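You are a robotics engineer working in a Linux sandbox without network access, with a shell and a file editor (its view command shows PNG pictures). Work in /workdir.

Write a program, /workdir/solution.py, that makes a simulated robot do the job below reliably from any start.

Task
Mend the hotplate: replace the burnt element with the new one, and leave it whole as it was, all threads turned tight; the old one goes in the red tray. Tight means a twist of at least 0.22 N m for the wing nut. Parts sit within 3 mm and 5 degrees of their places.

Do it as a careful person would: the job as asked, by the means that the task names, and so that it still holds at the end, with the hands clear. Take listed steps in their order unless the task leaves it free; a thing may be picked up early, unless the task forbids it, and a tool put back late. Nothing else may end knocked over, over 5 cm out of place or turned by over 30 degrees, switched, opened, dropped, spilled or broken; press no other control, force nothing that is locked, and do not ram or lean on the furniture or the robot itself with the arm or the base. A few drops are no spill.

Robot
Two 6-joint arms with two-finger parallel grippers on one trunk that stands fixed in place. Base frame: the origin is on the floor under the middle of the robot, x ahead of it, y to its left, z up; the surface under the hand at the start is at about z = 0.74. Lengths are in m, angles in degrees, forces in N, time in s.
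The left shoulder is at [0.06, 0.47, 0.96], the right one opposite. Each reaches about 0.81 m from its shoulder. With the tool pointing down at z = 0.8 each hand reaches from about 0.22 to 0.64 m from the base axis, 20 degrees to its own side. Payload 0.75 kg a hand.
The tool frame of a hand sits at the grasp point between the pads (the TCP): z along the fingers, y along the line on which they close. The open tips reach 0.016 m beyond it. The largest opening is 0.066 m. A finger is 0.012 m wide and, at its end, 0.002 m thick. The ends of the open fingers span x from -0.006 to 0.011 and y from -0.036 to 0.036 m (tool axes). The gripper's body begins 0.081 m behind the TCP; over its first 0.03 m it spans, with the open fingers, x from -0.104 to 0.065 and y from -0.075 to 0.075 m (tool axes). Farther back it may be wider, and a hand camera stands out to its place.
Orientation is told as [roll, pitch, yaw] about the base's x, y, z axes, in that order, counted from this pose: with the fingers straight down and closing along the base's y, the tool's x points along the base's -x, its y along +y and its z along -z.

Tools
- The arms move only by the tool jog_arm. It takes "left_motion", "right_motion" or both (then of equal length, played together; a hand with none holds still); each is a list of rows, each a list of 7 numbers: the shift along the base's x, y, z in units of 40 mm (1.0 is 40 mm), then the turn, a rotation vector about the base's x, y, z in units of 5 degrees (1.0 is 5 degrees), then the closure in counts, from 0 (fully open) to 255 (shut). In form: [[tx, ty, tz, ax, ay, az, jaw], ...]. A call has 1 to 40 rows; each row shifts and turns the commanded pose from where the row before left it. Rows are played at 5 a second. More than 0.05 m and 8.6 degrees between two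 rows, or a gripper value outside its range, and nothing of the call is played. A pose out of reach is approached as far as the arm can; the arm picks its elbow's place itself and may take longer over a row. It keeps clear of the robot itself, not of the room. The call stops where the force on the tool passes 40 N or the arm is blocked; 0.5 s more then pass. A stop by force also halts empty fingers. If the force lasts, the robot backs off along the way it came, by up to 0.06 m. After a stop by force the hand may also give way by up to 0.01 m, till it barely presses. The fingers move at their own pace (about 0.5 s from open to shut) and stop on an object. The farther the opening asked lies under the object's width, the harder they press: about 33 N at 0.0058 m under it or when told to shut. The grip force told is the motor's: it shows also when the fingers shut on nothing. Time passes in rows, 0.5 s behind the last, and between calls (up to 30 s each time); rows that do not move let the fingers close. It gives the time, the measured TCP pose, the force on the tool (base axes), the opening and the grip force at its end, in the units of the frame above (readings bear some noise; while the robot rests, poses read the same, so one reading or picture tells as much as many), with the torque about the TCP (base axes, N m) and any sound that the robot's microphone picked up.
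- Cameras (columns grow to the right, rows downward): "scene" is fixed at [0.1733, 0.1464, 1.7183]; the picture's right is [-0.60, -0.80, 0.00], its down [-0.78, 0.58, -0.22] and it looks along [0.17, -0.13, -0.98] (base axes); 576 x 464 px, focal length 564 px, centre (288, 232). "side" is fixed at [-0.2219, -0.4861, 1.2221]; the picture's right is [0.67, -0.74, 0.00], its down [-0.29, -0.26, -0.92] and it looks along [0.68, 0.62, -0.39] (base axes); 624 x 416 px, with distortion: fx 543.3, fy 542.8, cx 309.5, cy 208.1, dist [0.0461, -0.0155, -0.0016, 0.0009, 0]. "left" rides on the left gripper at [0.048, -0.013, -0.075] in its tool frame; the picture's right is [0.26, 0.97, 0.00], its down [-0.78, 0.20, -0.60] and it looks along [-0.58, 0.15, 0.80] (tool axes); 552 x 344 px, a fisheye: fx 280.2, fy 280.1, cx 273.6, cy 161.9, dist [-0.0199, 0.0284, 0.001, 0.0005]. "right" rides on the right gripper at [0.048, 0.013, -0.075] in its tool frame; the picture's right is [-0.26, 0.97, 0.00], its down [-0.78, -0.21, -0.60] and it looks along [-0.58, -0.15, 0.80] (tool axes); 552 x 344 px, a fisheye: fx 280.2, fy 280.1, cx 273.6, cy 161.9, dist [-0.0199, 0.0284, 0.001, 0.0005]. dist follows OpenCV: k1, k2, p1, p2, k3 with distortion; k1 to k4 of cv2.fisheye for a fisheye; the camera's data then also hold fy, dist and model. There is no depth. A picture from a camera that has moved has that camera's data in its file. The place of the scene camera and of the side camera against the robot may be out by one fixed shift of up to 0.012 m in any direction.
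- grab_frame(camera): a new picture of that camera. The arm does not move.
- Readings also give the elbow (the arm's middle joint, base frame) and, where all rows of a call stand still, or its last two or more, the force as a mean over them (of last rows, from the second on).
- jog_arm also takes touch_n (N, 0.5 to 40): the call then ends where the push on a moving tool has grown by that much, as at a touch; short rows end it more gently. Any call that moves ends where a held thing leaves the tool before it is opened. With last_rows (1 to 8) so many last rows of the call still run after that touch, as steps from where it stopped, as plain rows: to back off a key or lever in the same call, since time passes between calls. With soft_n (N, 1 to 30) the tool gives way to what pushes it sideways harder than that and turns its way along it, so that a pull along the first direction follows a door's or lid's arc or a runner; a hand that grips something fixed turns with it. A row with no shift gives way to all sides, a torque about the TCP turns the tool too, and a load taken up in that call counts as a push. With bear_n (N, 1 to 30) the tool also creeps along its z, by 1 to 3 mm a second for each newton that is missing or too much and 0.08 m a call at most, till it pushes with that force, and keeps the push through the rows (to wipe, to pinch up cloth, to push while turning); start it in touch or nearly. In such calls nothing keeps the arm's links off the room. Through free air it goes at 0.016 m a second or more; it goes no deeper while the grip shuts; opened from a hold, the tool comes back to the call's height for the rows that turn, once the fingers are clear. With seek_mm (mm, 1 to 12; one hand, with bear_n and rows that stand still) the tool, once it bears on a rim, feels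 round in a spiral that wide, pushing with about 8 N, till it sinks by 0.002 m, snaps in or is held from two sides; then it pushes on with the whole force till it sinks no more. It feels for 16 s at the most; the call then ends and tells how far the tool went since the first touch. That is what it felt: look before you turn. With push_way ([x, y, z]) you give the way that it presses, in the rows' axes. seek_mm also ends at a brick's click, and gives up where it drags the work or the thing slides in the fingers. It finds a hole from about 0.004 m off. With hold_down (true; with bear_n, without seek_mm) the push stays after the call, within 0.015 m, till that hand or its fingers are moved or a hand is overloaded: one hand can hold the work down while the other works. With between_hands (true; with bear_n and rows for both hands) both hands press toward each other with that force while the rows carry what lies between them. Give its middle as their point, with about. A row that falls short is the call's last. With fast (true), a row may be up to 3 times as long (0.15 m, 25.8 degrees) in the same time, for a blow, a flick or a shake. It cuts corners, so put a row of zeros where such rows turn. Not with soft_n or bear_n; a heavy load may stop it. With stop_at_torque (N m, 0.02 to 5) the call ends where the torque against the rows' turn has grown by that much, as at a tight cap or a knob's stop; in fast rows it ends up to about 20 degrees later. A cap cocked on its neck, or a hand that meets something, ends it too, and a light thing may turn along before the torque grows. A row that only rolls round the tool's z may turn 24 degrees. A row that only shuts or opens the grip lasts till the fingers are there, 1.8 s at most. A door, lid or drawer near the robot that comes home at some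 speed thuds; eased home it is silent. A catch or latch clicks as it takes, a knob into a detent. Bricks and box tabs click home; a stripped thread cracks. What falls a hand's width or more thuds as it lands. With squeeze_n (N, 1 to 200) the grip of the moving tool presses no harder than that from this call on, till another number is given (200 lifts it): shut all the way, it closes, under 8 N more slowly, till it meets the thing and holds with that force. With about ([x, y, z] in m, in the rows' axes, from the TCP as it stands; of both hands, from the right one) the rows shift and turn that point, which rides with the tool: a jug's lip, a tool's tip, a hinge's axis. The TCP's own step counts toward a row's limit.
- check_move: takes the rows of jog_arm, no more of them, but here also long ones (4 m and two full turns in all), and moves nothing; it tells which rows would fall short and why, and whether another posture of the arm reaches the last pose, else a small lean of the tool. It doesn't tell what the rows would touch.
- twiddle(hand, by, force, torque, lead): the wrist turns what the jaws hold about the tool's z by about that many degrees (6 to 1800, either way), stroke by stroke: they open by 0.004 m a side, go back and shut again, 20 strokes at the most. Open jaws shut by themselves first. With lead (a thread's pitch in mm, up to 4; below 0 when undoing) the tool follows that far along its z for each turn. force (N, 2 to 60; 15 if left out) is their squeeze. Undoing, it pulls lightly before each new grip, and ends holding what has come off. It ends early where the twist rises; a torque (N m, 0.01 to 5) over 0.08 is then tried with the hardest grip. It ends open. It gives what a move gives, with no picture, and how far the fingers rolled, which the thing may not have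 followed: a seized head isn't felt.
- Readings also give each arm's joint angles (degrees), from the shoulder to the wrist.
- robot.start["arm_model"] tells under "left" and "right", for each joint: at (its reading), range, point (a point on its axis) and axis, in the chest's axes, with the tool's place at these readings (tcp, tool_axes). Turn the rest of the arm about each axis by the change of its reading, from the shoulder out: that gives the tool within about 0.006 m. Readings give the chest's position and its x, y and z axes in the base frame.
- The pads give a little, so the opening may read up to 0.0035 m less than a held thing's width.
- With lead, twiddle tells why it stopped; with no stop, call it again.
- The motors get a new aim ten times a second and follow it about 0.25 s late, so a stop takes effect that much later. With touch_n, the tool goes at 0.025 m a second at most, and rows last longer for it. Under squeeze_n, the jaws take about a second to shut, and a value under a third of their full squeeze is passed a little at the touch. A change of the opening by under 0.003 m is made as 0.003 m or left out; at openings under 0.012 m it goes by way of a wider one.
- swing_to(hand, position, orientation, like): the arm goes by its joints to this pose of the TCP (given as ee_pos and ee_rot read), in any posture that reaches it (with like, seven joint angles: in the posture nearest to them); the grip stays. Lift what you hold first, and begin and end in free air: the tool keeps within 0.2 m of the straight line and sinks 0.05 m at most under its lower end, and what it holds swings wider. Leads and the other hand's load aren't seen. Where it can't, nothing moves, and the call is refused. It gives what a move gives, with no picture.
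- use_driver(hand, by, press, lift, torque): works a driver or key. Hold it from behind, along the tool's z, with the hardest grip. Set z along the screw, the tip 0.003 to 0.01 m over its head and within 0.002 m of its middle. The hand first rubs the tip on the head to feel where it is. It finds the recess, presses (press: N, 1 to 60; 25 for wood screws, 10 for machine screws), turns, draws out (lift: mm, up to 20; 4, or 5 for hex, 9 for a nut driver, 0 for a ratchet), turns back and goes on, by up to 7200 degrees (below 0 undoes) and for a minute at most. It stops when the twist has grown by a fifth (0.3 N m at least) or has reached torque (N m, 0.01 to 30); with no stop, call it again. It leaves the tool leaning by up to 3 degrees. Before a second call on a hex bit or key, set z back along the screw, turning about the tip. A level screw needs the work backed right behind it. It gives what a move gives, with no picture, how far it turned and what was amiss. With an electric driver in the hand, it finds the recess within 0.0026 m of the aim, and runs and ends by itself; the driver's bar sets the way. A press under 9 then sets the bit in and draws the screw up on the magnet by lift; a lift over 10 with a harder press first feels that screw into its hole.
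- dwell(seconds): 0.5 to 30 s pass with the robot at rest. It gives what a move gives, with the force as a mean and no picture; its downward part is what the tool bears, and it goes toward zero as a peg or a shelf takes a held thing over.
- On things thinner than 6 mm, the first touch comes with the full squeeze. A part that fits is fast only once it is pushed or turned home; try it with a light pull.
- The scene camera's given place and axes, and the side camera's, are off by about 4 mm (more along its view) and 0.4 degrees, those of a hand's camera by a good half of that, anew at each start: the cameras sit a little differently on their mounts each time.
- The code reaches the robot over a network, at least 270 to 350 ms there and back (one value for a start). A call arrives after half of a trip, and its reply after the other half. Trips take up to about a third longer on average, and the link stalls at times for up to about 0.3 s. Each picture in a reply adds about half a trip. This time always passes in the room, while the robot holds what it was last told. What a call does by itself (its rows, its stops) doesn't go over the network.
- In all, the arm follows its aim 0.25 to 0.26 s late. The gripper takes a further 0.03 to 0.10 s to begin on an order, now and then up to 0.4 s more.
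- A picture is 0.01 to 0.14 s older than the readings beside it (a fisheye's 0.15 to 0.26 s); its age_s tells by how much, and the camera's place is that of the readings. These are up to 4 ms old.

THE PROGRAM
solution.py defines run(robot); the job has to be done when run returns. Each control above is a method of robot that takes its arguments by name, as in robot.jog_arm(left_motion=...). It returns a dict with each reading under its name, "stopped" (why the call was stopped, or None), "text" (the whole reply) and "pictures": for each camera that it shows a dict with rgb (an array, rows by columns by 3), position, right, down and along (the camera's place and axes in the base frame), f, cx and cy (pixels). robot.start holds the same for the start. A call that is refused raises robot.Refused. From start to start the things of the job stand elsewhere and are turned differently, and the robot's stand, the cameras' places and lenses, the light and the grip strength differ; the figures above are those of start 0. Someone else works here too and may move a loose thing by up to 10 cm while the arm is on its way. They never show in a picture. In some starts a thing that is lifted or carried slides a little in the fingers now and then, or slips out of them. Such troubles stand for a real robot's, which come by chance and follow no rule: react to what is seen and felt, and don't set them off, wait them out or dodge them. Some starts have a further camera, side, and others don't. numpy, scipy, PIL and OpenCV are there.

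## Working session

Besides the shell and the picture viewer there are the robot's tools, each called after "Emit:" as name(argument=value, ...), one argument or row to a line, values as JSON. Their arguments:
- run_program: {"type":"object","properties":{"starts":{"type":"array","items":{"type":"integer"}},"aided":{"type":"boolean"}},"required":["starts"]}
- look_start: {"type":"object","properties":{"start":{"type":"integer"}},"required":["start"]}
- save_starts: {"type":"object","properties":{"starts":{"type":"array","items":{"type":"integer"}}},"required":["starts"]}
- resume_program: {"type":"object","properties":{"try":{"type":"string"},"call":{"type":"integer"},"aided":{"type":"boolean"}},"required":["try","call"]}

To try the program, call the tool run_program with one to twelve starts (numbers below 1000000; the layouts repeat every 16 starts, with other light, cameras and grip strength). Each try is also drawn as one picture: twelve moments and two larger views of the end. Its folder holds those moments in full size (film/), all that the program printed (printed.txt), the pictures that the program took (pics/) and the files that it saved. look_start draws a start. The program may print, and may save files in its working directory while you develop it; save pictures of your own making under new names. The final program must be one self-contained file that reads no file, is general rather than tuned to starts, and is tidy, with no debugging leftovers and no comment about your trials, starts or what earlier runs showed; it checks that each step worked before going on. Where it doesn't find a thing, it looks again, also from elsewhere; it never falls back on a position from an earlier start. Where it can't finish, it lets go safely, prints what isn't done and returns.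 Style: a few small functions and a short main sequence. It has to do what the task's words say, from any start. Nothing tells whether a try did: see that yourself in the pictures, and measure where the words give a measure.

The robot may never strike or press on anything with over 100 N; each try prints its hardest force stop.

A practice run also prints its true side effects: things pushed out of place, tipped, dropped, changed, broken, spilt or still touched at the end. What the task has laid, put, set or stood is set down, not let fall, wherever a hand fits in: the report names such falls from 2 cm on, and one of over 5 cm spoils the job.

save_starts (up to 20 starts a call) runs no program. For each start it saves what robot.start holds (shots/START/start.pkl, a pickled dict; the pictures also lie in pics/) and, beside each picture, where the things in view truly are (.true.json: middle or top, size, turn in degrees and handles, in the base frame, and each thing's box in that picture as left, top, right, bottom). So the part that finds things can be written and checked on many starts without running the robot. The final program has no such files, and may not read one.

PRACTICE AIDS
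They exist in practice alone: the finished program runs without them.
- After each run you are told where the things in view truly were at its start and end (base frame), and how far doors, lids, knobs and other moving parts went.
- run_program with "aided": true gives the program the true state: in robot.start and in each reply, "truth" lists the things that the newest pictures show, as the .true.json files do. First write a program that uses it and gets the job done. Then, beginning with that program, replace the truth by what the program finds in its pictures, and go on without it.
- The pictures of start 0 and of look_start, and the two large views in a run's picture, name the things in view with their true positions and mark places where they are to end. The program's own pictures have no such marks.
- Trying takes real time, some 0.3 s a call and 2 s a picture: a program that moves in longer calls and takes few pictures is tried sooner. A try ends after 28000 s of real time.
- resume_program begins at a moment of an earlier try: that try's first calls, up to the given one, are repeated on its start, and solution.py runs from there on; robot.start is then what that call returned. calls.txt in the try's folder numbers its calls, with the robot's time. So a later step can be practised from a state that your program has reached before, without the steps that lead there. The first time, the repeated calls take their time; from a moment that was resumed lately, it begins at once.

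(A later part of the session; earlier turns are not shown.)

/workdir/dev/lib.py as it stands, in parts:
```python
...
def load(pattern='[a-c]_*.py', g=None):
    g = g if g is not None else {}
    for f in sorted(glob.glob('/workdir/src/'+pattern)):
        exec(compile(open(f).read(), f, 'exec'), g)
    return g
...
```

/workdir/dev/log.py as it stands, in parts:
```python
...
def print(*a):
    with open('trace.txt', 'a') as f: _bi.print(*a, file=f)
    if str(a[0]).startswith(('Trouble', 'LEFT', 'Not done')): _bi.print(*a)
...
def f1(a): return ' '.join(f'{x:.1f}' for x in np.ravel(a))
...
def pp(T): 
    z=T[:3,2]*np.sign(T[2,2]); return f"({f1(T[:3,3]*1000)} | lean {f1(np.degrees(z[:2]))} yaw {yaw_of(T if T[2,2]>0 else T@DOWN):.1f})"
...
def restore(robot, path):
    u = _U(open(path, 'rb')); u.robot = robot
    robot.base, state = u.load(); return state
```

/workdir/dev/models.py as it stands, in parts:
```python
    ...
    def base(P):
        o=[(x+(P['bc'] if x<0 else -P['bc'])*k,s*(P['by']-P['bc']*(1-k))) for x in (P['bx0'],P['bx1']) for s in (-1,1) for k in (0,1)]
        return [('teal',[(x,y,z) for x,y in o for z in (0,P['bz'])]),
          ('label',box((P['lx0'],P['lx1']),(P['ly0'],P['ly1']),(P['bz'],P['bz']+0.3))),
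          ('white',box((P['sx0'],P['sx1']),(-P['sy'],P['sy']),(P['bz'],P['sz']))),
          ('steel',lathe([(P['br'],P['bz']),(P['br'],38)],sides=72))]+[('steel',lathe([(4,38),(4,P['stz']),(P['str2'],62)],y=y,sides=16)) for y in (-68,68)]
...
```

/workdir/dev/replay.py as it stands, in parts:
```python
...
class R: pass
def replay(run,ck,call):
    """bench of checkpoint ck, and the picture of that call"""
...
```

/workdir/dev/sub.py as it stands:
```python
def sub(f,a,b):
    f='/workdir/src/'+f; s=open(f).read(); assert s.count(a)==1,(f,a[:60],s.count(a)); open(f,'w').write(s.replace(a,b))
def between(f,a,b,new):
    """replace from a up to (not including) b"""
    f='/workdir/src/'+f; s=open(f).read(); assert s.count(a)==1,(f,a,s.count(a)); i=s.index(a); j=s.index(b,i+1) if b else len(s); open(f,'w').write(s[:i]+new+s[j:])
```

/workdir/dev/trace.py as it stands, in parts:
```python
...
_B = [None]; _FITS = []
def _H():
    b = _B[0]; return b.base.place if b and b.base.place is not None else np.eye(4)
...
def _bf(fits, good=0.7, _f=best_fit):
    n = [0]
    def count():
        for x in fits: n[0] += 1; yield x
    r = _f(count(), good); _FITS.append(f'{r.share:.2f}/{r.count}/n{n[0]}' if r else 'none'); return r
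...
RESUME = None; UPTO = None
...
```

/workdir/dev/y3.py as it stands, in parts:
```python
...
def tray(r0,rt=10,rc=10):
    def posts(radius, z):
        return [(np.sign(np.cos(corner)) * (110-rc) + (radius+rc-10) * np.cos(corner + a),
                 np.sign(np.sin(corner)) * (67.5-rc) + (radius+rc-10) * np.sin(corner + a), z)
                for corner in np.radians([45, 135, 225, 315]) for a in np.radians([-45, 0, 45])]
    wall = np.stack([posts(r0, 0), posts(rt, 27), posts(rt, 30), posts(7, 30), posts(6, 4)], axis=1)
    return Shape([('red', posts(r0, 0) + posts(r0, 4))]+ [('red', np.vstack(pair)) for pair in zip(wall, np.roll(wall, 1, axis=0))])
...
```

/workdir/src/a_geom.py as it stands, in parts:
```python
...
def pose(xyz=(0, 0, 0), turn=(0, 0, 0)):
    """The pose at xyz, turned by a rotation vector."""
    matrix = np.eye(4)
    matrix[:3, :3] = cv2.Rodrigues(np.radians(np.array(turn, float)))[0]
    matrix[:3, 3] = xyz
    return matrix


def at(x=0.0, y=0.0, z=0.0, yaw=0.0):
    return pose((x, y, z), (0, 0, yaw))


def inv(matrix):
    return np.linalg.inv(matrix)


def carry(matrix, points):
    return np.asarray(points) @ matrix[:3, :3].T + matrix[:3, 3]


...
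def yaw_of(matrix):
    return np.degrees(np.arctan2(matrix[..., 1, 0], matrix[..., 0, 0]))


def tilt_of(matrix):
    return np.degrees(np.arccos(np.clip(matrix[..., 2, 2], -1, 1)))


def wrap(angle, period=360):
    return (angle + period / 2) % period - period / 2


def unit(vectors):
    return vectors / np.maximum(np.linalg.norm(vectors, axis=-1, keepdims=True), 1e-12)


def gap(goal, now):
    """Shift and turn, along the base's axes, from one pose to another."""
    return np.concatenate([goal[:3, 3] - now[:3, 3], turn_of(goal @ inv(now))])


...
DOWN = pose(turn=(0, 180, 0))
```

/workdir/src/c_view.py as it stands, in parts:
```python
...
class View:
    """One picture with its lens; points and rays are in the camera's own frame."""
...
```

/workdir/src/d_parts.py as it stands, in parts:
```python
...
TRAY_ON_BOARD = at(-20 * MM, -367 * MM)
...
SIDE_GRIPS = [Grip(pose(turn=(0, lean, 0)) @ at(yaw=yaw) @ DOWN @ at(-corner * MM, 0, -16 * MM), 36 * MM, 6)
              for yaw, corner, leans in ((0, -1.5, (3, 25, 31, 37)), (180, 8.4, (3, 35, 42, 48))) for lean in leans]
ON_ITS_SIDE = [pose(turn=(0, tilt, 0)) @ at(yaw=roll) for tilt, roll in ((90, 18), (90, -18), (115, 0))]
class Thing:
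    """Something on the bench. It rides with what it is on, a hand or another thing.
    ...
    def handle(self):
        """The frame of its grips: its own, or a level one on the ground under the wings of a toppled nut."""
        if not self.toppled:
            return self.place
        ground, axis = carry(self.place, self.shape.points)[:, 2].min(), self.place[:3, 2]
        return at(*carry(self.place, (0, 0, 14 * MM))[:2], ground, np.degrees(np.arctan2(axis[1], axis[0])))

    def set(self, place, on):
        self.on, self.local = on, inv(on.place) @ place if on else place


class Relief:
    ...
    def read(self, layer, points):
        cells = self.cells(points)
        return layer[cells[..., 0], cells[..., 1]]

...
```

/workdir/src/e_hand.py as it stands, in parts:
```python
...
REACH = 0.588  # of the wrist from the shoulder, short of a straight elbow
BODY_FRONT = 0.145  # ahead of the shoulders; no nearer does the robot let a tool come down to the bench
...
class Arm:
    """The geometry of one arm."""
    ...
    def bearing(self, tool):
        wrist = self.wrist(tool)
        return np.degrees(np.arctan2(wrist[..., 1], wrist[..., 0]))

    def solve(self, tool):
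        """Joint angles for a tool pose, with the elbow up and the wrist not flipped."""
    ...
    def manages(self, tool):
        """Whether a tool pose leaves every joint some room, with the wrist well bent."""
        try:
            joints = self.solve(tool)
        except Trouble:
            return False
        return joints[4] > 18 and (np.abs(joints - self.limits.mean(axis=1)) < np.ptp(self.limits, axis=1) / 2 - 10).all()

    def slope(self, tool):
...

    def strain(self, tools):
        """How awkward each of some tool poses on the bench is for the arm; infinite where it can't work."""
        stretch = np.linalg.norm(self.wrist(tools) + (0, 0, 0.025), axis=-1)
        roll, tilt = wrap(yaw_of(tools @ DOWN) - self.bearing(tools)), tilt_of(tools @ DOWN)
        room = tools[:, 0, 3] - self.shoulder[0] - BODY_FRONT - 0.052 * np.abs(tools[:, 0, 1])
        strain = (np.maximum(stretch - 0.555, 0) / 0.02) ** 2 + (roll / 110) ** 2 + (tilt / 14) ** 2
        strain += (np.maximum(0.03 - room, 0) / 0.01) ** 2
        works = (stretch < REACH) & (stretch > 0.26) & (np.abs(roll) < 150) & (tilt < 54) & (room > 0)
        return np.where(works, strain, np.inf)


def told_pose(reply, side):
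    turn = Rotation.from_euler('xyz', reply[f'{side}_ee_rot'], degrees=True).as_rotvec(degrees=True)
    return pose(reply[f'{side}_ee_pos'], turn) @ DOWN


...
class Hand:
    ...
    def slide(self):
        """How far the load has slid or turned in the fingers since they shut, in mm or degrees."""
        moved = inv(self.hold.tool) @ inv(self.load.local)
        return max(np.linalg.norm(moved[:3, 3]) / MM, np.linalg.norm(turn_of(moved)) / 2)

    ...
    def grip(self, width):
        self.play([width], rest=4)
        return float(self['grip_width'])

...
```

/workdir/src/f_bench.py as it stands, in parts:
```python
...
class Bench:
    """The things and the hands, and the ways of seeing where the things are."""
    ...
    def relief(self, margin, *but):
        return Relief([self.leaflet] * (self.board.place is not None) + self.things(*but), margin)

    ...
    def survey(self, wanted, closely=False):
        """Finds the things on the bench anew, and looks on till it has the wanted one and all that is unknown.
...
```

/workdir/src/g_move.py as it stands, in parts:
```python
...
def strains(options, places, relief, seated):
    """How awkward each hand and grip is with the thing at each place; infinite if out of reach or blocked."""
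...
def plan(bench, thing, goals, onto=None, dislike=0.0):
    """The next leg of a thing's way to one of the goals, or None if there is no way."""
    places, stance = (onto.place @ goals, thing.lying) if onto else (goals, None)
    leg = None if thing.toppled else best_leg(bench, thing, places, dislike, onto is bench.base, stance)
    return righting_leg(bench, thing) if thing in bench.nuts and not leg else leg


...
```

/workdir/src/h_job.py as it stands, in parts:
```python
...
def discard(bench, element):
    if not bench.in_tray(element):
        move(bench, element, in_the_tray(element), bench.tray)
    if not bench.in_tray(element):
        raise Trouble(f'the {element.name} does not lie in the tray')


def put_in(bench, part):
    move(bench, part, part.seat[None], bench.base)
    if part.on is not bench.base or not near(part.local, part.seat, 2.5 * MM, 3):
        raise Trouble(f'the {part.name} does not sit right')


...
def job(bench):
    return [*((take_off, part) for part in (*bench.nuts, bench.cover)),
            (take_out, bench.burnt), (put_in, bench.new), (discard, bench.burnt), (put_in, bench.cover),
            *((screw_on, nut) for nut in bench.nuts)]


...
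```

```bash
cd /workdir && cat dev/y4.py dev/plans.py dev/trace.py dev/log.py dev/replay.py dev/lib.py dev/v.sh dev/sub.py dev/build.py
```

```text
exec(open('/workdir/dev/replay.py').read())
import time
r=R(); r.start=pickle.load(open('shots/2/start.pkl','rb')); b=Bench(r)
for s in b.nuts[0].stances: print(f1(s[:3,2]), round(tilt_of(s)), f1(s[:3,1]), f1(s[:3,3]*1000))
rng=np.random.default_rng(1)
for hx,hy in ((.39,.23),(.49,.18),(.44,.08),(.39,.03)):
    H=at(hx,hy,.752); b.base.set(H,None); b.board.set(H,None); b.tray.set(H@TRAY_ON_BOARD,None); b.new.set(H@at(0,0,0),b.base)
    for k in range(7):
        n=b.nuts[1]; X,Y=rng.uniform(-.12,.08),rng.uniform(.125,.3); n.set(at(hx+X,hy+Y,0,rng.uniform(0,360))@n.stances[1+k%3],None); out=[]
        t=time.time()
        for _ in range(3):
            leg=plan(b,n,n.seat[None],b.base)
            if not leg: out.append('NONE'); break
            t0=n.handle@leg.grip.tool; t1=leg.place@inv(n.place)@t0
            out.append(f'{leg.hand.side[0]} pick {tilt_of(t0@DOWN):.0f} set {tilt_of(t1@DOWN):.0f} nut {tilt_of(leg.place):.0f} c{leg.cost:.0f}')
            n.set(leg.place,None)
            if not n.toppled: break
        print(hx,hy,f'{X:.2f} {Y:.2f} st{1+k%3}',out,f'{time.time()-t:.1f}s')
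import sys,time; sys.path.insert(0,'/workdir/dev')
from lib import *
import cv2, numpy as np, json, pickle
g=load('*.py'); exec(open('dev/log.py').read(),g); del g['print']; globals().update(g)
class R: pass
for s in range(16):
    r=R(); r.start=pickle.load(open(f'shots/{s}/start.pkl','rb'))
    T={t['name']:t for t in json.load(open(f'shots/{s}/pics/000_scene.true.json'))['things']}
    b=Bench(r); c=T['repair board']['centre']; H=at(c[0]+.04,c[1],.752)
    b.base.set(H,None); b.board.set(H,None); b.tray.set(H@TRAY_ON_BOARD,None)
    n=T['new element']; p=at(*n['centre'][:2],.8,n['yaw']+90)@at(.031)
    b.new.set(b.relief(0,b.new).rested(NEW,p),None); print('layout',s,H[:2,3],'new',pp(inv(H)@b.new.place),'tilt',round(tilt_of(b.new.place)),n['tilt'])
    def fake(bench,thing,goals,onto=None,dislike=0.):
        for k in range(4):
            t=time.time(); leg=plan(bench,thing,goals,onto,dislike)
            if not leg: raise Trouble('no plan '+thing.name)
            print(f'   {thing.name[:9]} {leg.hand.side} w{leg.grip.width*1000:.0f} b{leg.grip.bother:.1f} {pp(inv(H)@thing.place@leg.grip.tool)} -> {pp(inv(H)@leg.place@leg.grip.tool)} cost {leg.cost:.1f}')
            bench.record(thing,leg.place)
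            if leg.last: return
    g['move']=fake; g['screw_down']=lambda b,n:None
    def uns(b,n): n.local=raised(n.seat,.0077)@at(yaw=yaw_of(min(b.hands,key=lambda h:np.linalg.norm(h.arm.shoulder-n.place[:3,3])).arm.facing(n.place[:3,3],PAD)@DOWN))
    g['unscrew']=uns
    for step,th in job(b):
        try: step(b,th)
        except Trouble as e: print('   TROUBLE',e)


# ---- development only: trace
import time as _time
_T0=_time.time()
def _wrap(owner, name, after, before=None):
    f = owner[name] if isinstance(owner, dict) else getattr(owner, name)
    def g(*a, **k):
        st = before(*a) if before else None
        r = f(*a, **k); after(st, r, *a, **(k if name in ("play", "go") else {})); return r
    g.__name__ = name
    if isinstance(owner, dict): owner[name] = g
    else: setattr(owner, name, g)
_B = [None]; _FITS = []
def _H():
    b = _B[0]; return b.base.place if b and b.base.place is not None else np.eye(4)
def _tr(name):
    r = getattr(_B[0].robot, 'last', {}); key = {'cover': 'plate cover', 'tray': 'red tray', 'board': 'repair board'}.get(name, 'wing nut' if 'nut' in name else name)
    return ' TRUE ' + str([(t.get('centre'), t['yaw'], t.get('tilt')) for t in r.get('truth', []) if t['name'] == key]) if 'truth' in r else ''
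def _bf(fits, good=0.7, _f=best_fit):
    n = [0]
    def count():
        for x in fits: n[0] += 1; yield x
    r = _f(count(), good); _FITS.append(f'{r.share:.2f}/{r.count}/n{n[0]}' if r else 'none'); return r
best_fit = _bf
def _d(a, b): return f1(gap(a, b) * ([1000] * 3 + [1] * 3)) if b is not None else '-'
def _n(): r = _B[0].robot; return r.base + len(r.log)
_wrap(Hand, 'locate', lambda st, r, h, v, marks, *a: print(f'     #{_n()} loc {h.side} {marks[0].name} {_FITS[-1]} d {_d(h.place, st)}'), lambda h, *a: h.place)
_wrap(Hand, 'calibrate', lambda st, r, h, v: print('     calibrated', h.side, h.calibrated, _d(h.mount, h.told_mount)))
_wrap(Bench, 'find', lambda st, r, b, t, *a: print(f'     #{_n()} find {t.name} {r} {_FITS[-1]} d {_d(t.place, st) if r else ""} at {pp(inv(_H()) @ t.place) if r and t is not b.base else pp(t.place) if r else ""} on {getattr(t.on, "name", None)}{_tr(t.name)}'), lambda b, t, *a: t.place)
_wrap(Bench, 'find_in_hand', lambda st, r, b, h, v: print(f'     #{_n()} held {h.load.name} {r} {_FITS[-1]} off {_d(inv(PAD @ inv(PAD)) @ PAD @ h.load.local @ h.hold.tool @ inv(PAD), at())} at {pp(inv(_H()) @ h.load.place)}{_tr(h.load.name)}'))
_wrap(Hand, 'settle', lambda st, r, h, goal, *a: show(h, f'settled {len(h.robot.log) - st} miss {_d(goal, h.place)}', _H()), lambda h, *a: len(h.robot.log))
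_wrap(Hand, 'force', lambda st, r, h, *a: show(h, f'forced {len(h.robot.log) - st} left {r * 1000:.1f}', _H()), lambda h, *a: len(h.robot.log))
_wrap(Hand, 'go', lambda st, r, h, *a, **k: show(h, f'{h.side} go miss {_d(a[-1], h.place)}', _H()))
_wrap(Hand, 'grip', lambda st, r, h, w: show(h, 'gripped', _H()) if not w else None)
_wrap(Hand, 'play', lambda st, r, h, *a, **k: (show(h, 'stroke' if k.get('stop_at_torque') else 'STOP', _H()), extra(h.reply) if r else 0) if r or k.get('stop_at_torque') else None)
_wrap(globals(), 'tighten', lambda st, r, h: show(h, f'tightened {r} in {len(h.robot.log) - st}', _H()), lambda h: len(h.robot.log))
_wrap(globals(), 'plan', lambda st, r, b, t, *a: print(f'  plan {t.name} {r.hand.side} w{r.grip.width * 1000:.0f} cost {r.cost:.1f} from {pp(inv(_H()) @ t.place @ r.grip.tool)} to {pp(inv(_H()) @ r.place @ r.grip.tool)} last {r.last} {_time.process_time() - st:.1f}s') if r else print('  no plan'), lambda *a: _time.process_time())
def _att(bench, step, thing, *a, _f=attempt):
    if not a: checkpoint(bench.robot, f'{len(_STEPS)}', (bench, len(_STEPS))); _STEPS.append(0)
    print(f'== {step.__name__} {thing.name}  real {_time.time() - _T0:.0f}s cpu {_time.process_time():.0f}s'); return _f(bench, step, thing, *a)
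attempt = _att; _STEPS = []
RESUME = None; UPTO = None
def run(robot, _run=run):
    robot = Logged(robot)
    global Bench, job
    B, J = Bench, job
    first = 0
    if RESUME: _B[0], first = restore(robot, RESUME); _STEPS.extend([0] * first)
    else: _B[0] = B(robot)
    job = lambda b: J(b)[first:UPTO]
    try:
        b = _B[0]; steps = job(b)
        while steps and attempt(b, *steps[0]): steps.pop(0)
        finish(b); print('LEFT UNDONE', [(s.__name__, t.name) for s, t in steps], f'real {_time.time() - _T0:.0f}s cpu {_time.process_time():.0f}s')
    finally: robot.save()


# ---- development only: keeps every call and reply, and checkpoints
import pickle as _pickle, os as _os
import builtins as _bi
def print(*a):
    with open('trace.txt', 'a') as f: _bi.print(*a, file=f)
    if str(a[0]).startswith(('Trouble', 'LEFT', 'Not done')): _bi.print(*a)
class Logged:
    def __init__(s, robot):
        s._r = robot; s.start = robot.start; s.Refused = robot.Refused; s.log = []; s.base = 0
    def __getattr__(s, name):
        f = getattr(s._r, name)
        def call(**kw):
            r = f(**kw)
            s.log.append((name, kw, {k: v for k, v in r.items() if k != 'pictures'})); s.last = r
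            return r
        return call
    def save(s, extra=None):
        _pickle.dump((s.log, {k: v for k, v in s.start.items() if k != 'pictures'}, extra), open('log.pkl', 'wb'))
np.set_printoptions(precision=2, suppress=True, linewidth=250)
def f1(a): return ' '.join(f'{x:.1f}' for x in np.ravel(a))
def f2(a): return ' '.join(f'{x:.2f}' for x in np.ravel(a))
def pp(T): 
    z=T[:3,2]*np.sign(T[2,2]); return f"({f1(T[:3,3]*1000)} | lean {f1(np.degrees(z[:2]))} yaw {yaw_of(T if T[2,2]>0 else T@DOWN):.1f})"
def show(h, tag='', frame=np.eye(4)):
    r = h.reply
    print(f"[{r.get('t')} #{h.robot.base+len(h.robot.log)}] {tag} {pp(inv(frame)@h.place)} F {f1(h['contact_force'])} M {f2(h['moment'])} w {h['grip_width']*1000:.1f} q6 {h['joint angles'][6]}", r['stopped'] or '')
def extra(r):
    keep = [l for l in r['text'].split('\n') if not l.startswith(('left_', 'right_', 'chest', 't:', 'right joints'))]
    print('   TEXT', keep)
def truth(r, *names):
    print('   TRUTH', [(t['name'], t.get('centre'), t['yaw'], t.get('tilt')) for t in r.get('truth', []) if t['name'] in names])
class _P(_pickle.Pickler):
    def persistent_id(s, o):
        if isinstance(o, Logged): return 'robot'
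        if isinstance(o, Shape) or o is ELEMENT_GRIPS or o is NUT_GRIPS or o is COVER_GRIPS or isinstance(o, type) and globals().get(o.__name__) is o:
            return next(k for k, v in globals().items() if v is o)
class _U(_pickle.Unpickler):
    def persistent_load(s, k): return s.robot if k == 'robot' else globals()[k]
def checkpoint(robot, tag, state):
    n = robot.base + len(robot.log)
    _P(open(f'ck_{tag}.pkl', 'wb')).dump((n, state)); print(f'== checkpoint {tag} at call {n}')
def restore(robot, path):
    u = _U(open(path, 'rb')); u.robot = robot
    robot.base, state = u.load(); return state
import sys,re; sys.path.insert(0,'/workdir/dev')
from lib import *
import cv2, numpy as np, json, pickle, glob
g=load('*.py'); exec(open('/workdir/dev/log.py').read(),g); del g['print']; globals().update({k:v for k,v in g.items() if k!='__builtins__'})
class R: pass
def replay(run,ck,call):
    """bench of checkpoint ck, and the picture of that call"""
    r=R(); bench,_=restore(r,f'{run}/ck_{ck}.pkl')
    log,st,_=pickle.load(open(f'{run}/log.pkl','rb')); r.start=st
    first=int(re.search(r'at call (\d+)',open(f'{run}/trace.txt').read()).group(1))
    grabs=[i+1+first for i,l in enumerate(log) if l[0]=='grab_frame']
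    pics=sorted((p for p in glob.glob(f'{run}/pics/*.png') if not os.path.basename(p).startswith('000')),key=lambda p:int(os.path.basename(p).split('_')[0]))
    path=pics[len(pics)-len(grabs)+grabs.index(call)]; cam=log[call-1-first][1]['camera']; assert cam in path,(cam,path)
    v=View(picture(path)); h=next((h for h in bench.hands if h.side==cam),None)
    if h:
        h.reply=next(l[2] for l in log[:call-first][::-1] if l[0]!='grab_frame'); h.take_reading(v.told@h.told_mount)
    return bench,h,v,log[call-1-first][2]
import glob, pickle, json, os, sys
def load(pattern='[a-c]_*.py', g=None):
    g = g if g is not None else {}
    for f in sorted(glob.glob('/workdir/src/'+pattern)):
        exec(compile(open(f).read(), f, 'exec'), g)
    return g
def picture(path):
    import cv2, numpy as np
    p=json.load(open(path[:-4]+'.json')); p['rgb']=cv2.imread(path)[...,::-1].copy()
    return p
def draw(g, view, shapes, others=(), sc=2, img=None, col=(0,255,0)):
    import cv2, numpy as np
    if img is None:
        img=cv2.resize((255*np.clip(view.rgb[...,::-1]/255,0,1)**0.8).astype(np.uint8),None,fx=sc,fy=sc,interpolation=cv2.INTER_CUBIC)
    o=g['Outline'](view,shapes,others)
    if len(o.points)==0: return img
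    px=view.project(o.points); miss,w=o.match(view,px,2)
    for q,m,ww,pl in zip(px,miss,w,o.plain):
        c=col if ww>0.15 and abs(m)<1 else (0,0,255)
        if pl and c==col: c=(255,255,0)
        cv2.circle(img,(int(((q[0]+.5)*sc-.5)*8),int(((q[1]+.5)*sc-.5)*8)),6,c,-1,cv2.LINE_AA,3)
    return img
def montage(ims,cols,out):
    import cv2, numpy as np
    H=max(a.shape[0] for a in ims); W=max(a.shape[1] for a in ims)
    rows=(len(ims)+cols-1)//cols
    m=np.zeros((rows*H,cols*W,3),np.uint8)
    for i,a in enumerate(ims): m[i//cols*H:i//cols*H+a.shape[0],i%cols*W:i%cols*W+a.shape[1]]=a
    cv2.imwrite(out,m)
#!/bin/bash
# v.sh RUNDIR [from-regex] : compact log
sed -n "/${2:-.}/,\$p" $1/trace.txt | sed 's/ M [-0-9. ]* w / w /; s/| lean/|/g; s/ yaw / y/g; s/ q6 .*[0-9] *$//' | { [ -n "$T" ] && cat || sed 's/ TRUE.*//'; } | cut -c1-${W:-175}
def sub(f,a,b):
    f='/workdir/src/'+f; s=open(f).read(); assert s.count(a)==1,(f,a[:60],s.count(a)); open(f,'w').write(s.replace(a,b))
def between(f,a,b,new):
    """replace from a up to (not including) b"""
    f='/workdir/src/'+f; s=open(f).read(); assert s.count(a)==1,(f,a,s.count(a)); i=s.index(a); j=s.index(b,i+1) if b else len(s); open(f,'w').write(s[:i]+new+s[j:])
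import sys,glob
# build.py [extra files...]: src + extras -> solution.py
s=''.join(open(f).read() for f in sorted(glob.glob('/workdir/src/*.py')) if not any(f.endswith(a[1:]) for a in sys.argv[1:] if a[0]=='-'))
for f in sys.argv[1:]:
    if f[0]!='-': s+='\n'+open(f).read()
open('/workdir/solution.py','w').write(s)
compile(s,'solution.py','exec')
```

```bash
cd /workdir && time python3 dev/y4.py
```

```text
0.0 0.0 1.0 0 0.0 1.0 0.0 0.0 0.0 752.0
1.0 -0.0 0.0 90 -0.0 0.9 0.3 0.0 0.0 759.9
1.0 0.0 0.0 90 0.0 0.9 -0.3 0.0 -0.0 759.9
0.9 0.0 -0.5 119 0.0 1.0 0.0 0.3 0.0 763.7
0.39 0.23 -0.02 0.29 st1 ['l pick 37 set 42 nut 12 c24'] 0.8s
0.39 0.23 0.07 0.18 st2 ['NONE'] 0.7s
0.39 0.23 0.05 0.20 st3 ['l pick 3 set 3 nut 119 c51', 'l pick 48 set 41 nut 30 c39'] 1.4s
0.39 0.23 -0.11 0.26 st1 ['NONE'] 0.7s
0.39 0.23 -0.05 0.26 st2 ['l pick 37 set 42 nut 12 c25'] 0.7s
0.39 0.23 -0.03 0.15 st3 ['l pick 3 set 3 nut 119 c50', 'l pick 48 set 41 nut 30 c39'] 1.4s
0.39 0.23 -0.08 0.17 st1 ['l pick 25 set 46 nut 21 c26'] 0.7s
0.49 0.18 -0.06 0.21 st1 ['l pick 37 set 42 nut 12 c24'] 0.9s
0.49 0.18 0.07 0.25 st2 ['NONE'] 0.8s
0.49 0.18 -0.06 0.15 st3 ['l pick 3 set 3 nut 119 c49', 'l pick 37 set 52 nut 30 c38'] 1.4s
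0.49 0.18 -0.02 0.15 st1 ['NONE'] 0.8s
0.49 0.18 0.04 0.23 st2 ['NONE'] 0.8s
0.49 0.18 -0.11 0.22 st3 ['l pick 3 set 3 nut 119 c50', 'l pick 3 set 3 nut 119 c50', 'l pick 3 set 3 nut 119 c50'] 2.1s
0.49 0.18 -0.11 0.24 st1 ['l pick 31 set 40 nut 21 c25'] 0.8s
0.44 0.08 -0.00 0.17 st1 ['l pick 25 set 46 nut 21 c25'] 0.8s
0.44 0.08 -0.02 0.21 st2 ['l pick 25 set 46 nut 21 c26'] 0.8s
0.44 0.08 -0.09 0.27 st3 ['l pick 37 set 52 nut 30 c39'] 0.8s
0.44 0.08 0.04 0.16 st1 ['l pick 3 set 3 nut 90 c34', 'l pick 37 set 42 nut 12 c24'] 1.7s
0.44 0.08 -0.08 0.14 st2 ['l pick 3 set 3 nut 90 c34', 'l pick 37 set 42 nut 12 c24'] 1.7s
0.44 0.08 0.05 0.28 st3 ['l pick 3 set 3 nut 119 c50', 'l pick 3 set 3 nut 119 c50', 'l pick 3 set 3 nut 119 c50'] 2.3s
0.44 0.08 -0.07 0.13 st1 ['l pick 3 set 3 nut 90 c35', 'l pick 37 set 42 nut 12 c24'] 1.7s
0.39 0.03 0.02 0.27 st1 ['l pick 37 set 42 nut 12 c25'] 0.8s
0.39 0.03 -0.08 0.24 st2 ['l pick 25 set 46 nut 21 c26'] 0.8s
0.39 0.03 0.07 0.15 st3 ['l pick 48 set 41 nut 30 c39'] 0.7s
0.39 0.03 0.06 0.20 st1 ['l pick 37 set 42 nut 12 c25'] 0.8s
0.39 0.03 -0.12 0.24 st2 ['l pick 37 set 42 nut 12 c24'] 0.8s
0.39 0.03 0.05 0.28 st3 ['l pick 37 set 52 nut 30 c39'] 0.7s
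0.39 0.03 -0.07 0.26 st1 ['l pick 37 set 42 nut 12 c25'] 0.8s
real	0m30.084s
user	0m29.227s
sys	0m1.012s
```

```bash
cd /workdir && cat > dev/y5.py <<'E'
exec(open('/workdir/dev/replay.py').read())
import time
r=R(); r.start=pickle.load(open('shots/2/start.pkl','rb')); b=Bench(r)
rng=np.random.default_rng(1)
M=Arm.manages; cnt=[0,0]
def m(s,t):
    x=M(s,t); cnt[int(bool(x))]+=1; return x
Arm.manages=m
for hx,hy in ((.39,.23),(.49,.18)):
    H=at(hx,hy,.752); b.base.set(H,None); b.board.set(H,None); b.tray.set(H@TRAY_ON_BOARD,None); b.new.set(H@at(0,0,0),b.base)
    for k in range(7):
        n=b.nuts[1]; X,Y=rng.uniform(-.12,.08),rng.uniform(.125,.3); yaw=rng.uniform(0,360); n.set(at(hx+X,hy+Y,0,yaw)@n.stances[1+k%3],None)
        cnt[:]=0,0
        leg=plan(b,n,n.seat[None],b.base)
        h=b.hands[0]
        print(k,round(yaw),leg and round(leg.cost),cnt,'start',f1(strains([(h,g_) for g_ in SIDE_GRIPS],n.handle[None],b.relief(.003,n),False)), [int(M(h.arm,n.handle@g_.tool)) for g_ in SIDE_GRIPS])
E
python3 dev/y5.py
```

```text
0 52 24 [0, 7] start 4.2 6.3 8.0 10.1 6.3 12.0 inf inf [1, 1, 1, 1, 1, 1, 1, 1]
1 152 None [2, 0] start inf inf inf inf inf 10.2 12.9 inf [1, 0, 0, 0, 1, 0, 0, 0]
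2 198 51 [2, 3] start inf 8.0 9.6 inf 4.7 10.2 inf inf [1, 0, 1, 1, 1, 0, 1, 0]
3 194 None [0, 0] start inf inf inf inf inf inf inf inf [0, 0, 0, 0, 0, 0, 0, 0]
4 109 25 [3, 9] start 4.9 6.8 8.4 10.5 5.2 11.0 13.7 16.5 [1, 1, 1, 1, 1, 1, 1, 1]
5 145 50 [0, 2] start inf inf inf inf 4.7 inf inf inf [1, 0, 1, 1, 1, 0, 0, 0]
6 270 26 [0, 4] start 4.5 6.4 inf inf 5.7 inf inf inf [1, 1, 1, 1, 1, 1, 1, 1]
0 353 24 [4, 5] start 4.1 6.2 7.9 10.0 inf inf inf inf [1, 1, 1, 1, 0, 0, 0, 0]
1 195 None [3, 0] start inf inf inf inf inf 10.2 12.9 15.5 [1, 1, 0, 0, 1, 0, 0, 0]
2 349 49 [0, 4] start 4.1 6.2 18.4 inf inf inf inf inf [1, 1, 1, 1, 0, 0, 0, 0]
3 224 None [0, 0] start inf inf inf inf inf inf inf inf [1, 1, 1, 1, 1, 1, 1, 1]
4 330 None [0, 0] start inf inf inf inf inf inf inf inf [1, 1, 0, 0, 1, 0, 0, 0]
5 165 50 [0, 2] start inf inf inf inf 4.7 inf inf inf [0, 0, 0, 0, 1, 0, 0, 0]
6 307 25 [1, 7] start 4.2 6.3 8.0 inf 6.3 12.0 14.6 inf [1, 1, 1, 1, 1, 1, 1, 1]
```

```bash
cd /workdir && cat > /tmp/e1.py <<'E'
exec(open('/workdir/dev/sub.py').read())
between('e_hand.py','    def strain(self, tools):','def told_pose', '''    def wrist_bend(self, tools):
        """How far each of some tools points below the line of the forearm."""
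        wrist = self.wrist(tools)
        upper, fore = np.linalg.norm(self.points[[2, 4]] - self.points[[1, 2]], axis=1)
        span, out = np.linalg.norm(wrist, axis=1), np.sum(tools[:, :2, 2] * unit(wrist[:, :2]), axis=1)
        sag = np.arccos(np.clip((span ** 2 + fore ** 2 - upper ** 2) / (2 * span * fore), -1, 1))
        return np.degrees(np.arcsin(wrist[:, 2] / span) - sag + np.arctan2(-tools[:, 2, 2], out))

    def strain(self, tools):
        """How awkward each of some tool poses on the bench is for the arm; infinite where it can't work."""
        stretch = np.linalg.norm(self.wrist(tools) + (0, 0, 0.025), axis=-1)
        roll, tilt = wrap(yaw_of(tools @ DOWN) - self.bearing(tools)), tilt_of(tools @ DOWN)
        room, bend = tools[:, 0, 3] - self.shoulder[0] - BODY_FRONT - 0.052 * np.abs(tools[:, 0, 1]), self.wrist_bend(tools)
        strain = (np.maximum(stretch - 0.555, 0) / 0.02) ** 2 + (roll / 110) ** 2 + (tilt / 14) ** 2
        strain += (np.maximum(0.03 - room, 0) / 0.01) ** 2 + (np.maximum(30 - bend, 0) / 6) ** 2
        works = (stretch < REACH) & (np.abs(roll) < 150) & (tilt < 54) & (room > 0) & (bend > 19) & (bend < 112)
        return np.where(works, strain, np.inf)


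''')
sub('d_parts.py','((0, -1.5, (3, 25, 31, 37)), (180, 8.4, (3, 35, 42, 48))) for lean in leans]','((0, -1.5, (3, 14, 25, 31, 37)), (180, 8.4, (3, 18, 35, 42, 48)))\n              for lean in leans]')
E
python3 /tmp/e1.py; cat > /tmp/t.py <<'E'
exec(open('/workdir/dev/replay.py').read())
r=R(); r.start=pickle.load(open('shots/2/start.pkl','rb')); b=Bench(r); a=b.hands[0].arm
print(a.points)
for x,y,l in ((.28,.49,0),(.28,.49,20),(.25,.47,30),(.45,.3,0),(.45,.3,-30),(.45,.3,30),(.55,.2,-15),(.2,.6,0),(.3,.3,0)):
    T=at(x,y,.76,np.degrees(np.arctan2(y-.47,x-.06)))@pose(turn=(0,l,0))@DOWN
    try: q=f1(a.solve(T))
    except Trouble: q='none'
    print(x,y,l,q,f1(a.wrist_bend(T[None])),f1(1000*np.linalg.norm(a.wrist(T))))
E
python3 /tmp/t.py; python3 dev/y4.py
```

```text
[[0.06 0.47 0.91]
 [0.06 0.47 0.96]
 [0.11 0.46 1.26]
 [0.3  0.42 1.24]
 [0.4  0.39 1.23]
 [0.4  0.39 1.12]]
0.28 0.49 0 -5.2 11.6 148.5 -0.0 20.0 0.0 19.9 220.9
0.28 0.49 20 -5.2 20.8 134.1 -0.0 45.2 -0.0 45.1 289.5
0.25 0.47 30 0.0 23.8 133.8 -0.0 52.5 -0.0 52.4 291.2
0.45 0.3 0 23.6 34.0 102.0 -0.0 44.1 -0.0 44.0 425.4
0.45 0.3 -30 23.6 27.0 126.0 0.3 -2.9 -0.4 -3.0 326.7
0.45 0.3 30 23.6 52.3 70.7 -0.0 87.1 -0.0 87.0 526.1
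0.55 0.2 -15 28.9 46.9 77.3 -0.0 40.9 -0.0 40.8 507.8
0.2 0.6 0 -42.8 8.9 154.5 -0.1 16.7 0.0 16.6 191.0
0.3 0.3 0 35.3 18.9 133.2 -0.0 28.1 -0.0 28.0 294.1
0.0 0.0 1.0 0 0.0 1.0 0.0 0.0 0.0 752.0
1.0 -0.0 0.0 90 -0.0 0.9 0.3 0.0 0.0 759.9
1.0 0.0 0.0 90 0.0 0.9 -0.3 0.0 -0.0 759.9
0.9 0.0 -0.5 119 0.0 1.0 0.0 0.3 0.0 763.7
0.39 0.23 -0.02 0.29 st1 ['l pick 37 set 42 nut 12 c25'] 0.9s
0.39 0.23 0.07 0.18 st2 ['NONE'] 0.8s
0.39 0.23 0.05 0.20 st3 ['l pick 3 set 3 nut 119 c51', 'l pick 48 set 41 nut 30 c39'] 1.5s
0.39 0.23 -0.11 0.26 st1 ['NONE'] 0.8s
0.39 0.23 -0.05 0.26 st2 ['l pick 37 set 42 nut 12 c25'] 0.9s
0.39 0.23 -0.03 0.15 st3 ['l pick 3 set 3 nut 119 c51', 'l pick 48 set 41 nut 30 c39'] 1.6s
0.39 0.23 -0.08 0.17 st1 ['l pick 25 set 46 nut 21 c26'] 0.9s
0.49 0.18 -0.06 0.21 st1 ['l pick 37 set 42 nut 12 c24'] 0.9s
0.49 0.18 0.07 0.25 st2 ['l pick 18 set 44 nut 30 c31'] 0.9s
0.49 0.18 -0.06 0.15 st3 ['l pick 14 set 14 nut 119 c49', 'l pick 37 set 52 nut 30 c39'] 1.6s
0.49 0.18 -0.02 0.15 st1 ['NONE'] 0.9s
0.49 0.18 0.04 0.23 st2 ['NONE'] 1.0s
0.49 0.18 -0.11 0.22 st3 ['l pick 3 set 3 nut 119 c51', 'l pick 48 set 41 nut 30 c39'] 1.7s
0.49 0.18 -0.11 0.24 st1 ['l pick 31 set 40 nut 21 c25'] 0.9s
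0.44 0.08 -0.00 0.17 st1 ['l pick 25 set 46 nut 21 c26'] 0.9s
0.44 0.08 -0.02 0.21 st2 ['l pick 25 set 46 nut 21 c26'] 1.0s
0.44 0.08 -0.09 0.27 st3 ['l pick 48 set 41 nut 30 c39'] 0.9s
0.44 0.08 0.04 0.16 st1 ['l pick 14 set 48 nut 30 c31'] 1.0s
0.44 0.08 -0.08 0.14 st2 ['l pick 14 set 48 nut 30 c31'] 1.0s
0.44 0.08 0.05 0.28 st3 ['l pick 3 set 3 nut 119 c51', 'l pick 48 set 41 nut 30 c39'] 1.8s
0.44 0.08 -0.07 0.13 st1 ['l pick 3 set 3 nut 90 c36', 'l pick 37 set 42 nut 12 c24'] 1.9s
0.39 0.03 0.02 0.27 st1 ['l pick 25 set 46 nut 21 c29'] 0.9s
0.39 0.03 -0.08 0.24 st2 ['l pick 25 set 46 nut 21 c26'] 0.9s
0.39 0.03 0.07 0.15 st3 ['l pick 14 set 14 nut 119 c51', 'l pick 37 set 52 nut 30 c39'] 1.6s
0.39 0.03 0.06 0.20 st1 ['l pick 37 set 42 nut 12 c25'] 0.9s
0.39 0.03 -0.12 0.24 st2 ['l pick 37 set 42 nut 12 c25'] 0.9s
0.39 0.03 0.05 0.28 st3 ['l pick 48 set 41 nut 30 c39'] 0.8s
0.39 0.03 -0.07 0.26 st1 ['l pick 42 set 37 nut 12 c26'] 0.9s
```

```bash
cd /workdir && cat > /tmp/e1.py <<'E'
exec(open('/workdir/dev/sub.py').read())
sub('e_hand.py','''        roll, tilt = wrap(yaw_of(tools @ DOWN) - self.bearing(tools)), tilt_of(tools @ DOWN)
        room, bend = tools[:, 0, 3] - self.shoulder[0] - BODY_FRONT - 0.052 * np.abs(tools[:, 0, 1]), self.wrist_bend(tools)
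''','''        roll = wrap(yaw_of(tools @ DOWN) - self.bearing(tools))
        tilt, bend = tilt_of(tools @ DOWN), self.wrist_bend(tools)
        room = tools[:, 0, 3] - self.shoulder[0] - BODY_FRONT - 0.052 * np.abs(tools[:, 0, 1])
''')
sub('e_hand.py','''        """Whether a tool pose leaves every joint some room, with the wrist well bent."""
        try:
            joints = self.solve(tool)
        except Trouble:
            return False
        return joints[4] > 18 and (np.abs(joints - self.limits.mean(axis=1)) < np.ptp(self.limits, axis=1) / 2 - 10).all()
''','''        """Whether a tool pose leaves every joint some room."""
        try:
            joints = self.solve(tool)
        except Trouble:
            return False
        return (joints > self.limits[:, 0] + 10).all() and (joints < self.limits[:, 1] - 10).all()
''')
sub('h_job.py','''def put_in(bench, part):''','''def check_on(bench, element):
    bench.survey(element)
    discard(bench, element)


def put_in(bench, part):''')
sub('h_job.py','''            *((screw_on, nut) for nut in bench.nuts)]''','''            *((screw_on, nut) for nut in bench.nuts), (check_on, bench.burnt)]''')
E
python3 /tmp/e1.py
python3 - <<'E'
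s=open('/workdir/dev/trace.py').read()
s=s.replace('def _bf(fits, good=0.7, _f=best_fit):','def _bf(fits, good=0.7, best=None, _f=best_fit):').replace('r = _f(count(), good);','r = _f(count(), good, best);')
s=s.replace("held {h.load.name} {r} {_FITS[-1]}","held {h.load.name} slide {h.slide():.1f} {_FITS[-1]}")
s=s.replace("from {pp(inv(_H()) @ t.place @ r.grip.tool)} to {pp(inv(_H()) @ r.place @ r.grip.tool)}","from {pp(inv(_H()) @ t.handle @ r.grip.tool)} to {pp(inv(_H()) @ r.place @ inv(t.place) @ t.handle @ r.grip.tool)}")
s=s.replace("    if RESUME: _B[0], first = restore(robot, RESUME); _STEPS.extend([0] * first)\n","""    if RESUME:
        _B[0], first = restore(robot, RESUME); _STEPS.extend([0] * first)
        b = _B[0]
        if not hasattr(b, 'dice'): b.dice = np.random.default_rng(0)
        for t in (b.base, b.tray, b.board, b.leaflet, *b.parts):
            n = Thing(t.name, t.shape); t.stances, t.lying = n.stances, n.lying
""")
open('/workdir/dev/trace.py','w').write(s)
E
sed -i 's/    for step,th in job(b):/    for step,th in job(b)[:-1]:/' dev/plans.py
time python3 dev/plans.py > /tmp/plans.txt; grep -c TROUBLE /tmp/plans.txt; grep -c cost /tmp/plans.txt; awk '/cost/{print $NF}' /tmp/plans.txt | sort -n | tail -5; head -28 /tmp/plans.txt | cut -c1-170; grep checkpoint runs/018_start2/trace.txt; cat dev/y1.py
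```

```text
0
154
9.1
10.3
12.1
12.8
18.7
layout 0 [0.39 0.18] new (13.5 -211.6 -14.3 | lean 0.0 0.0 yaw 10.0) tilt 0 0
   left wing left w37 b0.0 (-0.0 68.0 72.7 | lean -0.0 0.0 yaw -34.0) -> (-10.0 150.0 22.0 | lean -0.0 -0.0 yaw 0.0) cost 0.8
   right win left w37 b0.0 (-0.0 -68.0 72.7 | lean -0.0 0.0 yaw -47.3) -> (-70.0 150.0 22.0 | lean -0.0 -0.0 yaw 0.0) cost 1.9
   cover left w27 b0.0 (-0.0 0.0 69.0 | lean -0.0 -0.0 yaw 0.0) -> (-10.0 290.0 31.0 | lean -0.0 -0.0 yaw 0.0) cost 2.5
   burnt ele left w37 b0.0 (-102.5 0.0 50.0 | lean -0.0 -0.0 yaw 0.0) -> (-49.2 -150.0 32.1 | lean -4.8 0.0 yaw 180.0) cost 7.7
   burnt ele right w37 b0.0 (-49.2 -150.0 32.1 | lean -4.8 0.0 yaw 180.0) -> (-89.8 -367.0 36.1 | lean 4.8 -0.0 yaw 0.0) cost 2.0
   new eleme left w37 b0.0 (-87.4 -229.4 35.7 | lean -0.0 -0.0 yaw 10.0) -> (-102.5 0.0 50.0 | lean -0.0 -0.0 yaw 0.0) cost 1.8
   cover left w27 b0.0 (-10.0 290.0 31.0 | lean -0.0 -0.0 yaw 0.0) -> (-0.0 0.0 69.0 | lean -0.0 -0.0 yaw 0.0) cost 0.1
   left wing left w37 b0.0 (-10.0 150.0 22.0 | lean -0.0 -0.0 yaw 0.0) -> (-0.0 68.0 72.7 | lean -0.0 -0.0 yaw 0.0) cost 0.1
   right win left w37 b0.0 (-70.0 150.0 22.0 | lean -0.0 -0.0 yaw 0.0) -> (-0.0 -68.0 72.7 | lean -0.0 -0.0 yaw 0.0) cost 0.3
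layout 1 [0.39 0.13] new (30.0 -220.0 -14.3 | lean 0.0 0.0 yaw 0.0) tilt 0 0
   left wing left w37 b0.0 (-0.0 68.0 72.7 | lean -0.0 0.0 yaw -39.5) -> (-10.0 150.0 22.0 | lean -0.0 -0.0 yaw 0.0) cost 0.8
   right win left w37 b0.0 (-0.0 -68.0 72.7 | lean -0.0 0.0 yaw -51.0) -> (-70.0 150.0 22.0 | lean -0.0 -0.0 yaw 0.0) cost 2.0
   cover left w27 b0.0 (-0.0 0.0 69.0 | lean -0.0 -0.0 yaw 0.0) -> (-10.0 290.0 31.0 | lean -0.0 -0.0 yaw 0.0) cost 2.5
   burnt ele left w37 b0.0 (-102.5 0.0 50.0 | lean -0.0 -0.0 yaw 0.0) -> (-49.2 -150.0 32.1 | lean -4.8 0.0 yaw 180.0) cost 7.3
   burnt ele right w37 b0.2 (-48.5 -150.0 32.1 | lean -0.8 0.0 yaw 180.0) -> (-90.5 -367.0 36.1 | lean 0.8 -0.0 yaw 0.0) cost 1.6
   new eleme right w37 b0.0 (-72.5 -220.0 35.7 | lean -0.0 -0.0 yaw 0.0) -> (-32.6 -143.9 32.1 | lean -4.6 -1.2 yaw -165.0) cost 6.7
   new eleme left w37 b0.0 (-32.6 -143.9 32.1 | lean -4.6 -1.2 yaw -165.0) -> (-102.5 0.0 50.0 | lean -0.0 -0.0 yaw 0.0) cost 1.6
   cover left w27 b0.0 (-10.0 290.0 31.0 | lean -0.0 -0.0 yaw 0.0) -> (-0.0 0.0 69.0 | lean -0.0 -0.0 yaw 0.0) cost 0.2
   left wing left w37 b0.0 (-10.0 150.0 22.0 | lean -0.0 -0.0 yaw 0.0) -> (-0.0 68.0 72.7 | lean -0.0 -0.0 yaw 0.0) cost 0.2
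   right win left w37 b0.0 (-70.0 150.0 22.0 | lean -0.0 -0.0 yaw 0.0) -> (-0.0 -68.0 72.7 | lean -0.0 -0.0 yaw 0.0) cost 0.3
layout 2 [0.39 0.23] new (-5.2 -204.5 -14.3 | lean 0.0 0.0 yaw 16.0) tilt 0 0
   left wing left w37 b0.0 (-0.0 68.0 72.7 | lean -0.0 0.0 yaw -27.5) -> (-10.0 150.0 22.0 | lean -0.0 -0.0 yaw 0.0) cost 0.8
   right win left w37 b0.0 (-0.0 -68.0 72.7 | lean -0.0 0.0 yaw -43.0) -> (-70.0 150.0 22.0 | lean -0.0 -0.0 yaw 0.0) cost 1.9
   cover left w27 b0.0 (-0.0 0.0 69.0 | lean -0.0 -0.0 yaw 0.0) -> (-10.0 290.0 31.0 | lean -0.0 -0.0 yaw 15.0) cost 2.4
   burnt ele left w37 b0.2 (-103.1 0.0 50.0 | lean -4.0 -0.0 yaw 0.0) -> (-78.3 198.3 32.1 | lean -0.5 0.5 yaw 135.0) cost 12.1
   new eleme left w37 b0.0 (-103.7 -232.7 35.7 | lean -0.0 -0.0 yaw 16.0) -> (-102.5 0.0 50.0 | lean -0.0 -0.0 yaw 0.0) cost 0.7
   burnt ele left w37 b3.2 (-78.3 198.3 32.1 | lean -0.5 0.5 yaw -45.0) -> (-99.3 -237.9 32.1 | lean -0.4 0.7 yaw -60.0) cost 9.1
== checkpoint 0 at call 0
== checkpoint 1 at call 135
== checkpoint 2 at call 270
== checkpoint 3 at call 310
== checkpoint 4 at call 346
== checkpoint 5 at call 399
== checkpoint 6 at call 486
== checkpoint 7 at call 536
== checkpoint 8 at call 699
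import sys; sys.path.insert(0,'/workdir/dev')
from lib import *
import cv2, numpy as np, json, pickle
g=load('*.py'); exec(open('dev/log.py').read(),g); del g['print']; globals().update(g)
class R: pass
r=R(); r.start=pickle.load(open('shots/6/start.pkl','rb'))
b=Bench(r); H=at(.4438,.132,.752,-1.1); b.base.set(H,None); b.board.set(H,None); b.tray.set(H@TRAY_ON_BOARD,None)
h=b.hands[0]; v=View(picture('runs/017_start6/pics/016_left.png')); h.take_reading(v.told@h.told_mount)
h.calibrate(v)
marks=[b.base,b.cover]
im=draw(g,v,seen_by(h.camera,marks),h.fingers(),sc=1)
ps=list(search(v,h.camera,BASE,b.base.lying,360))
for p in ps: print(pp(p))
print(v.balance(), v.rgb[60,120], v.rgb[100,340], v.rgb[100,420])
sv=View(picture('runs/017_start6/pics/012_scene.png'))
im2=draw(g,sv,seen_by(inv(sv.told),[b.base]),seen_by(inv(sv.told),[b.cover]),sc=2)
c=sv.project(carry(inv(sv.told),H[:3,3]))*2; x,y=c.astype(int)
montage([im,im2[y-172:y+172,x-200:x+200]],2,'/tmp/a.png')
T=json.load(open('shots/6/pics/000_scene.true.json'))['things']
print([(t['name'],t['centre'],t['yaw']) for t in T if t['name'] in('repair board','hotplate','plate cover')])
f=h.locate(v,marks,b.things(*marks),ASTRAY); print(f.share,f.count,h.offsets)
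for s in range(16):
    r=R(); r.start=pickle.load(open(f'shots/{s}/start.pkl','rb')); b=Bench(r)
    T={t['name']:t for t in json.load(open(f'shots/{s}/pics/000_scene.true.json'))['things']}
    c=T['repair board']['centre']; out=[]
    for cam in b.cameras:
        b.base.set(None,None); sv=View(r.start['pictures'][cam]); ok=b.find(b.base,sv,inv(sv.told))
        out.append(f1(gap(b.base.place,at(c[0]+.04,c[1],.752))[[0,1,5]]*(1000,1000,1)) if ok else 'no')
    print(s,out)
real	1m4.754s
user	1m3.917s
sys	0m0.820s
```

```bash
cd /workdir && cat > dev/surv.py <<'E'
exec(open('/workdir/dev/replay.py').read())
import time
for s in sorted(int(os.path.basename(d)) for d in glob.glob('shots/*')):
    r=R(); r.start=pickle.load(open(f'shots/{s}/start.pkl','rb')); b=Bench(r)
    T={t['name']:t for t in json.load(open(f'shots/{s}/pics/000_scene.true.json'))['things']}
    used=[]
    def sights():
        for cam in b.cameras:
            v=View(r.start['pictures'][cam]); used.append(cam); yield v,inv(v.told),[]
    b.sights=sights; t=time.time()
    try: b.survey(b.nuts[0]); msg=''
    except Trouble as e: msg=str(e)
    c=T['repair board']['centre']; n=T.get('new element'); out=''
    if b.base.place is not None: out+='base '+f1(gap(b.base.place,at(c[0]+.04,c[1],.752))[[0,1,5]]*(1000,1000,1))
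    if b.new.place is not None and n:
        mid=carry(b.new.place,(-.031,0,.035)); out+=f" new {f1((mid[:2]-n['centre'][:2])*1000)} yaw {wrap(yaw_of(b.new.place)-n['yaw']-90):.0f} tilt {tilt_of(b.new.place):.0f}/{n['tilt']}"
    print(s,used,out,msg,f'{time.time()-t:.1f}s')
E
python3 dev/surv.py; cat > /tmp/res.py <<'E'
RESUME='/workdir/runs/018_start2/ck_8.pkl'
E
python3 dev/build.py dev/log.py dev/trace.py /tmp/res.py
```

```text
0 ['scene'] base -2.3 8.1 0.1 new 1.4 6.5 yaw -0 tilt 1/0  3.7s
1 ['scene'] base -4.9 10.0 0.1 new -1.6 10.2 yaw 0 tilt 0/0  5.3s
2 ['scene'] base 12.1 3.3 0.4 new 16.0 4.1 yaw 1 tilt 0/0  5.1s
3 ['scene'] base -3.2 -5.2 -0.0 new -1.4 -5.7 yaw -0 tilt 1/0  4.7s
4 ['scene'] base 8.1 0.6 0.1 new 5.6 -1.5 yaw 1 tilt 1/0  4.9s
5 ['scene', 'side'] base 7.6 2.0 0.1 new 10.1 6.1 yaw 0 tilt 5/5  6.1s
6 ['scene', 'side'] base 2.4 -1.0 -0.3 new 1.6 -12.9 yaw 2 tilt 15/16  6.1s
7 ['scene'] base -5.5 12.2 -0.2 new -1.2 13.3 yaw -0 tilt 14/15  4.8s
8 ['scene'] base -6.7 2.3 0.0 new -4.8 3.1 yaw -0 tilt 15/15  3.7s
9 ['scene', 'side'] base 4.5 5.9 0.0 new 7.6 -2.9 yaw 0 tilt 0/0  7.3s
10 ['scene', 'side'] base 0.7 7.8 -0.3 new 10.0 7.8 yaw -2 tilt 13/13  6.4s
11 ['scene'] base 11.4 2.7 0.1 new 12.9 3.7 yaw -0 tilt 1/0  4.9s
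12 ['scene'] base -3.8 -8.0 -0.1 new -2.5 -6.8 yaw -0 tilt 3/3  5.5s
13 ['scene'] base 3.1 12.6 -0.7 new 3.0 14.4 yaw 0 tilt 2/0  3.8s
14 ['scene'] base -6.2 5.7 0.2 new -5.4 7.4 yaw 1 tilt 7/0  4.1s
15 ['scene'] base -17.1 7.0 0.2 new -14.0 6.9 yaw 0 tilt 1/2  4.4s
```

```bash
cd /workdir && sed -i "s/    if RESUME:$/    if RESUME and robot.start['t'] > 0:/" dev/trace.py && python3 dev/build.py dev/log.py dev/trace.py /tmp/res.py
```

```text
(no output)
```

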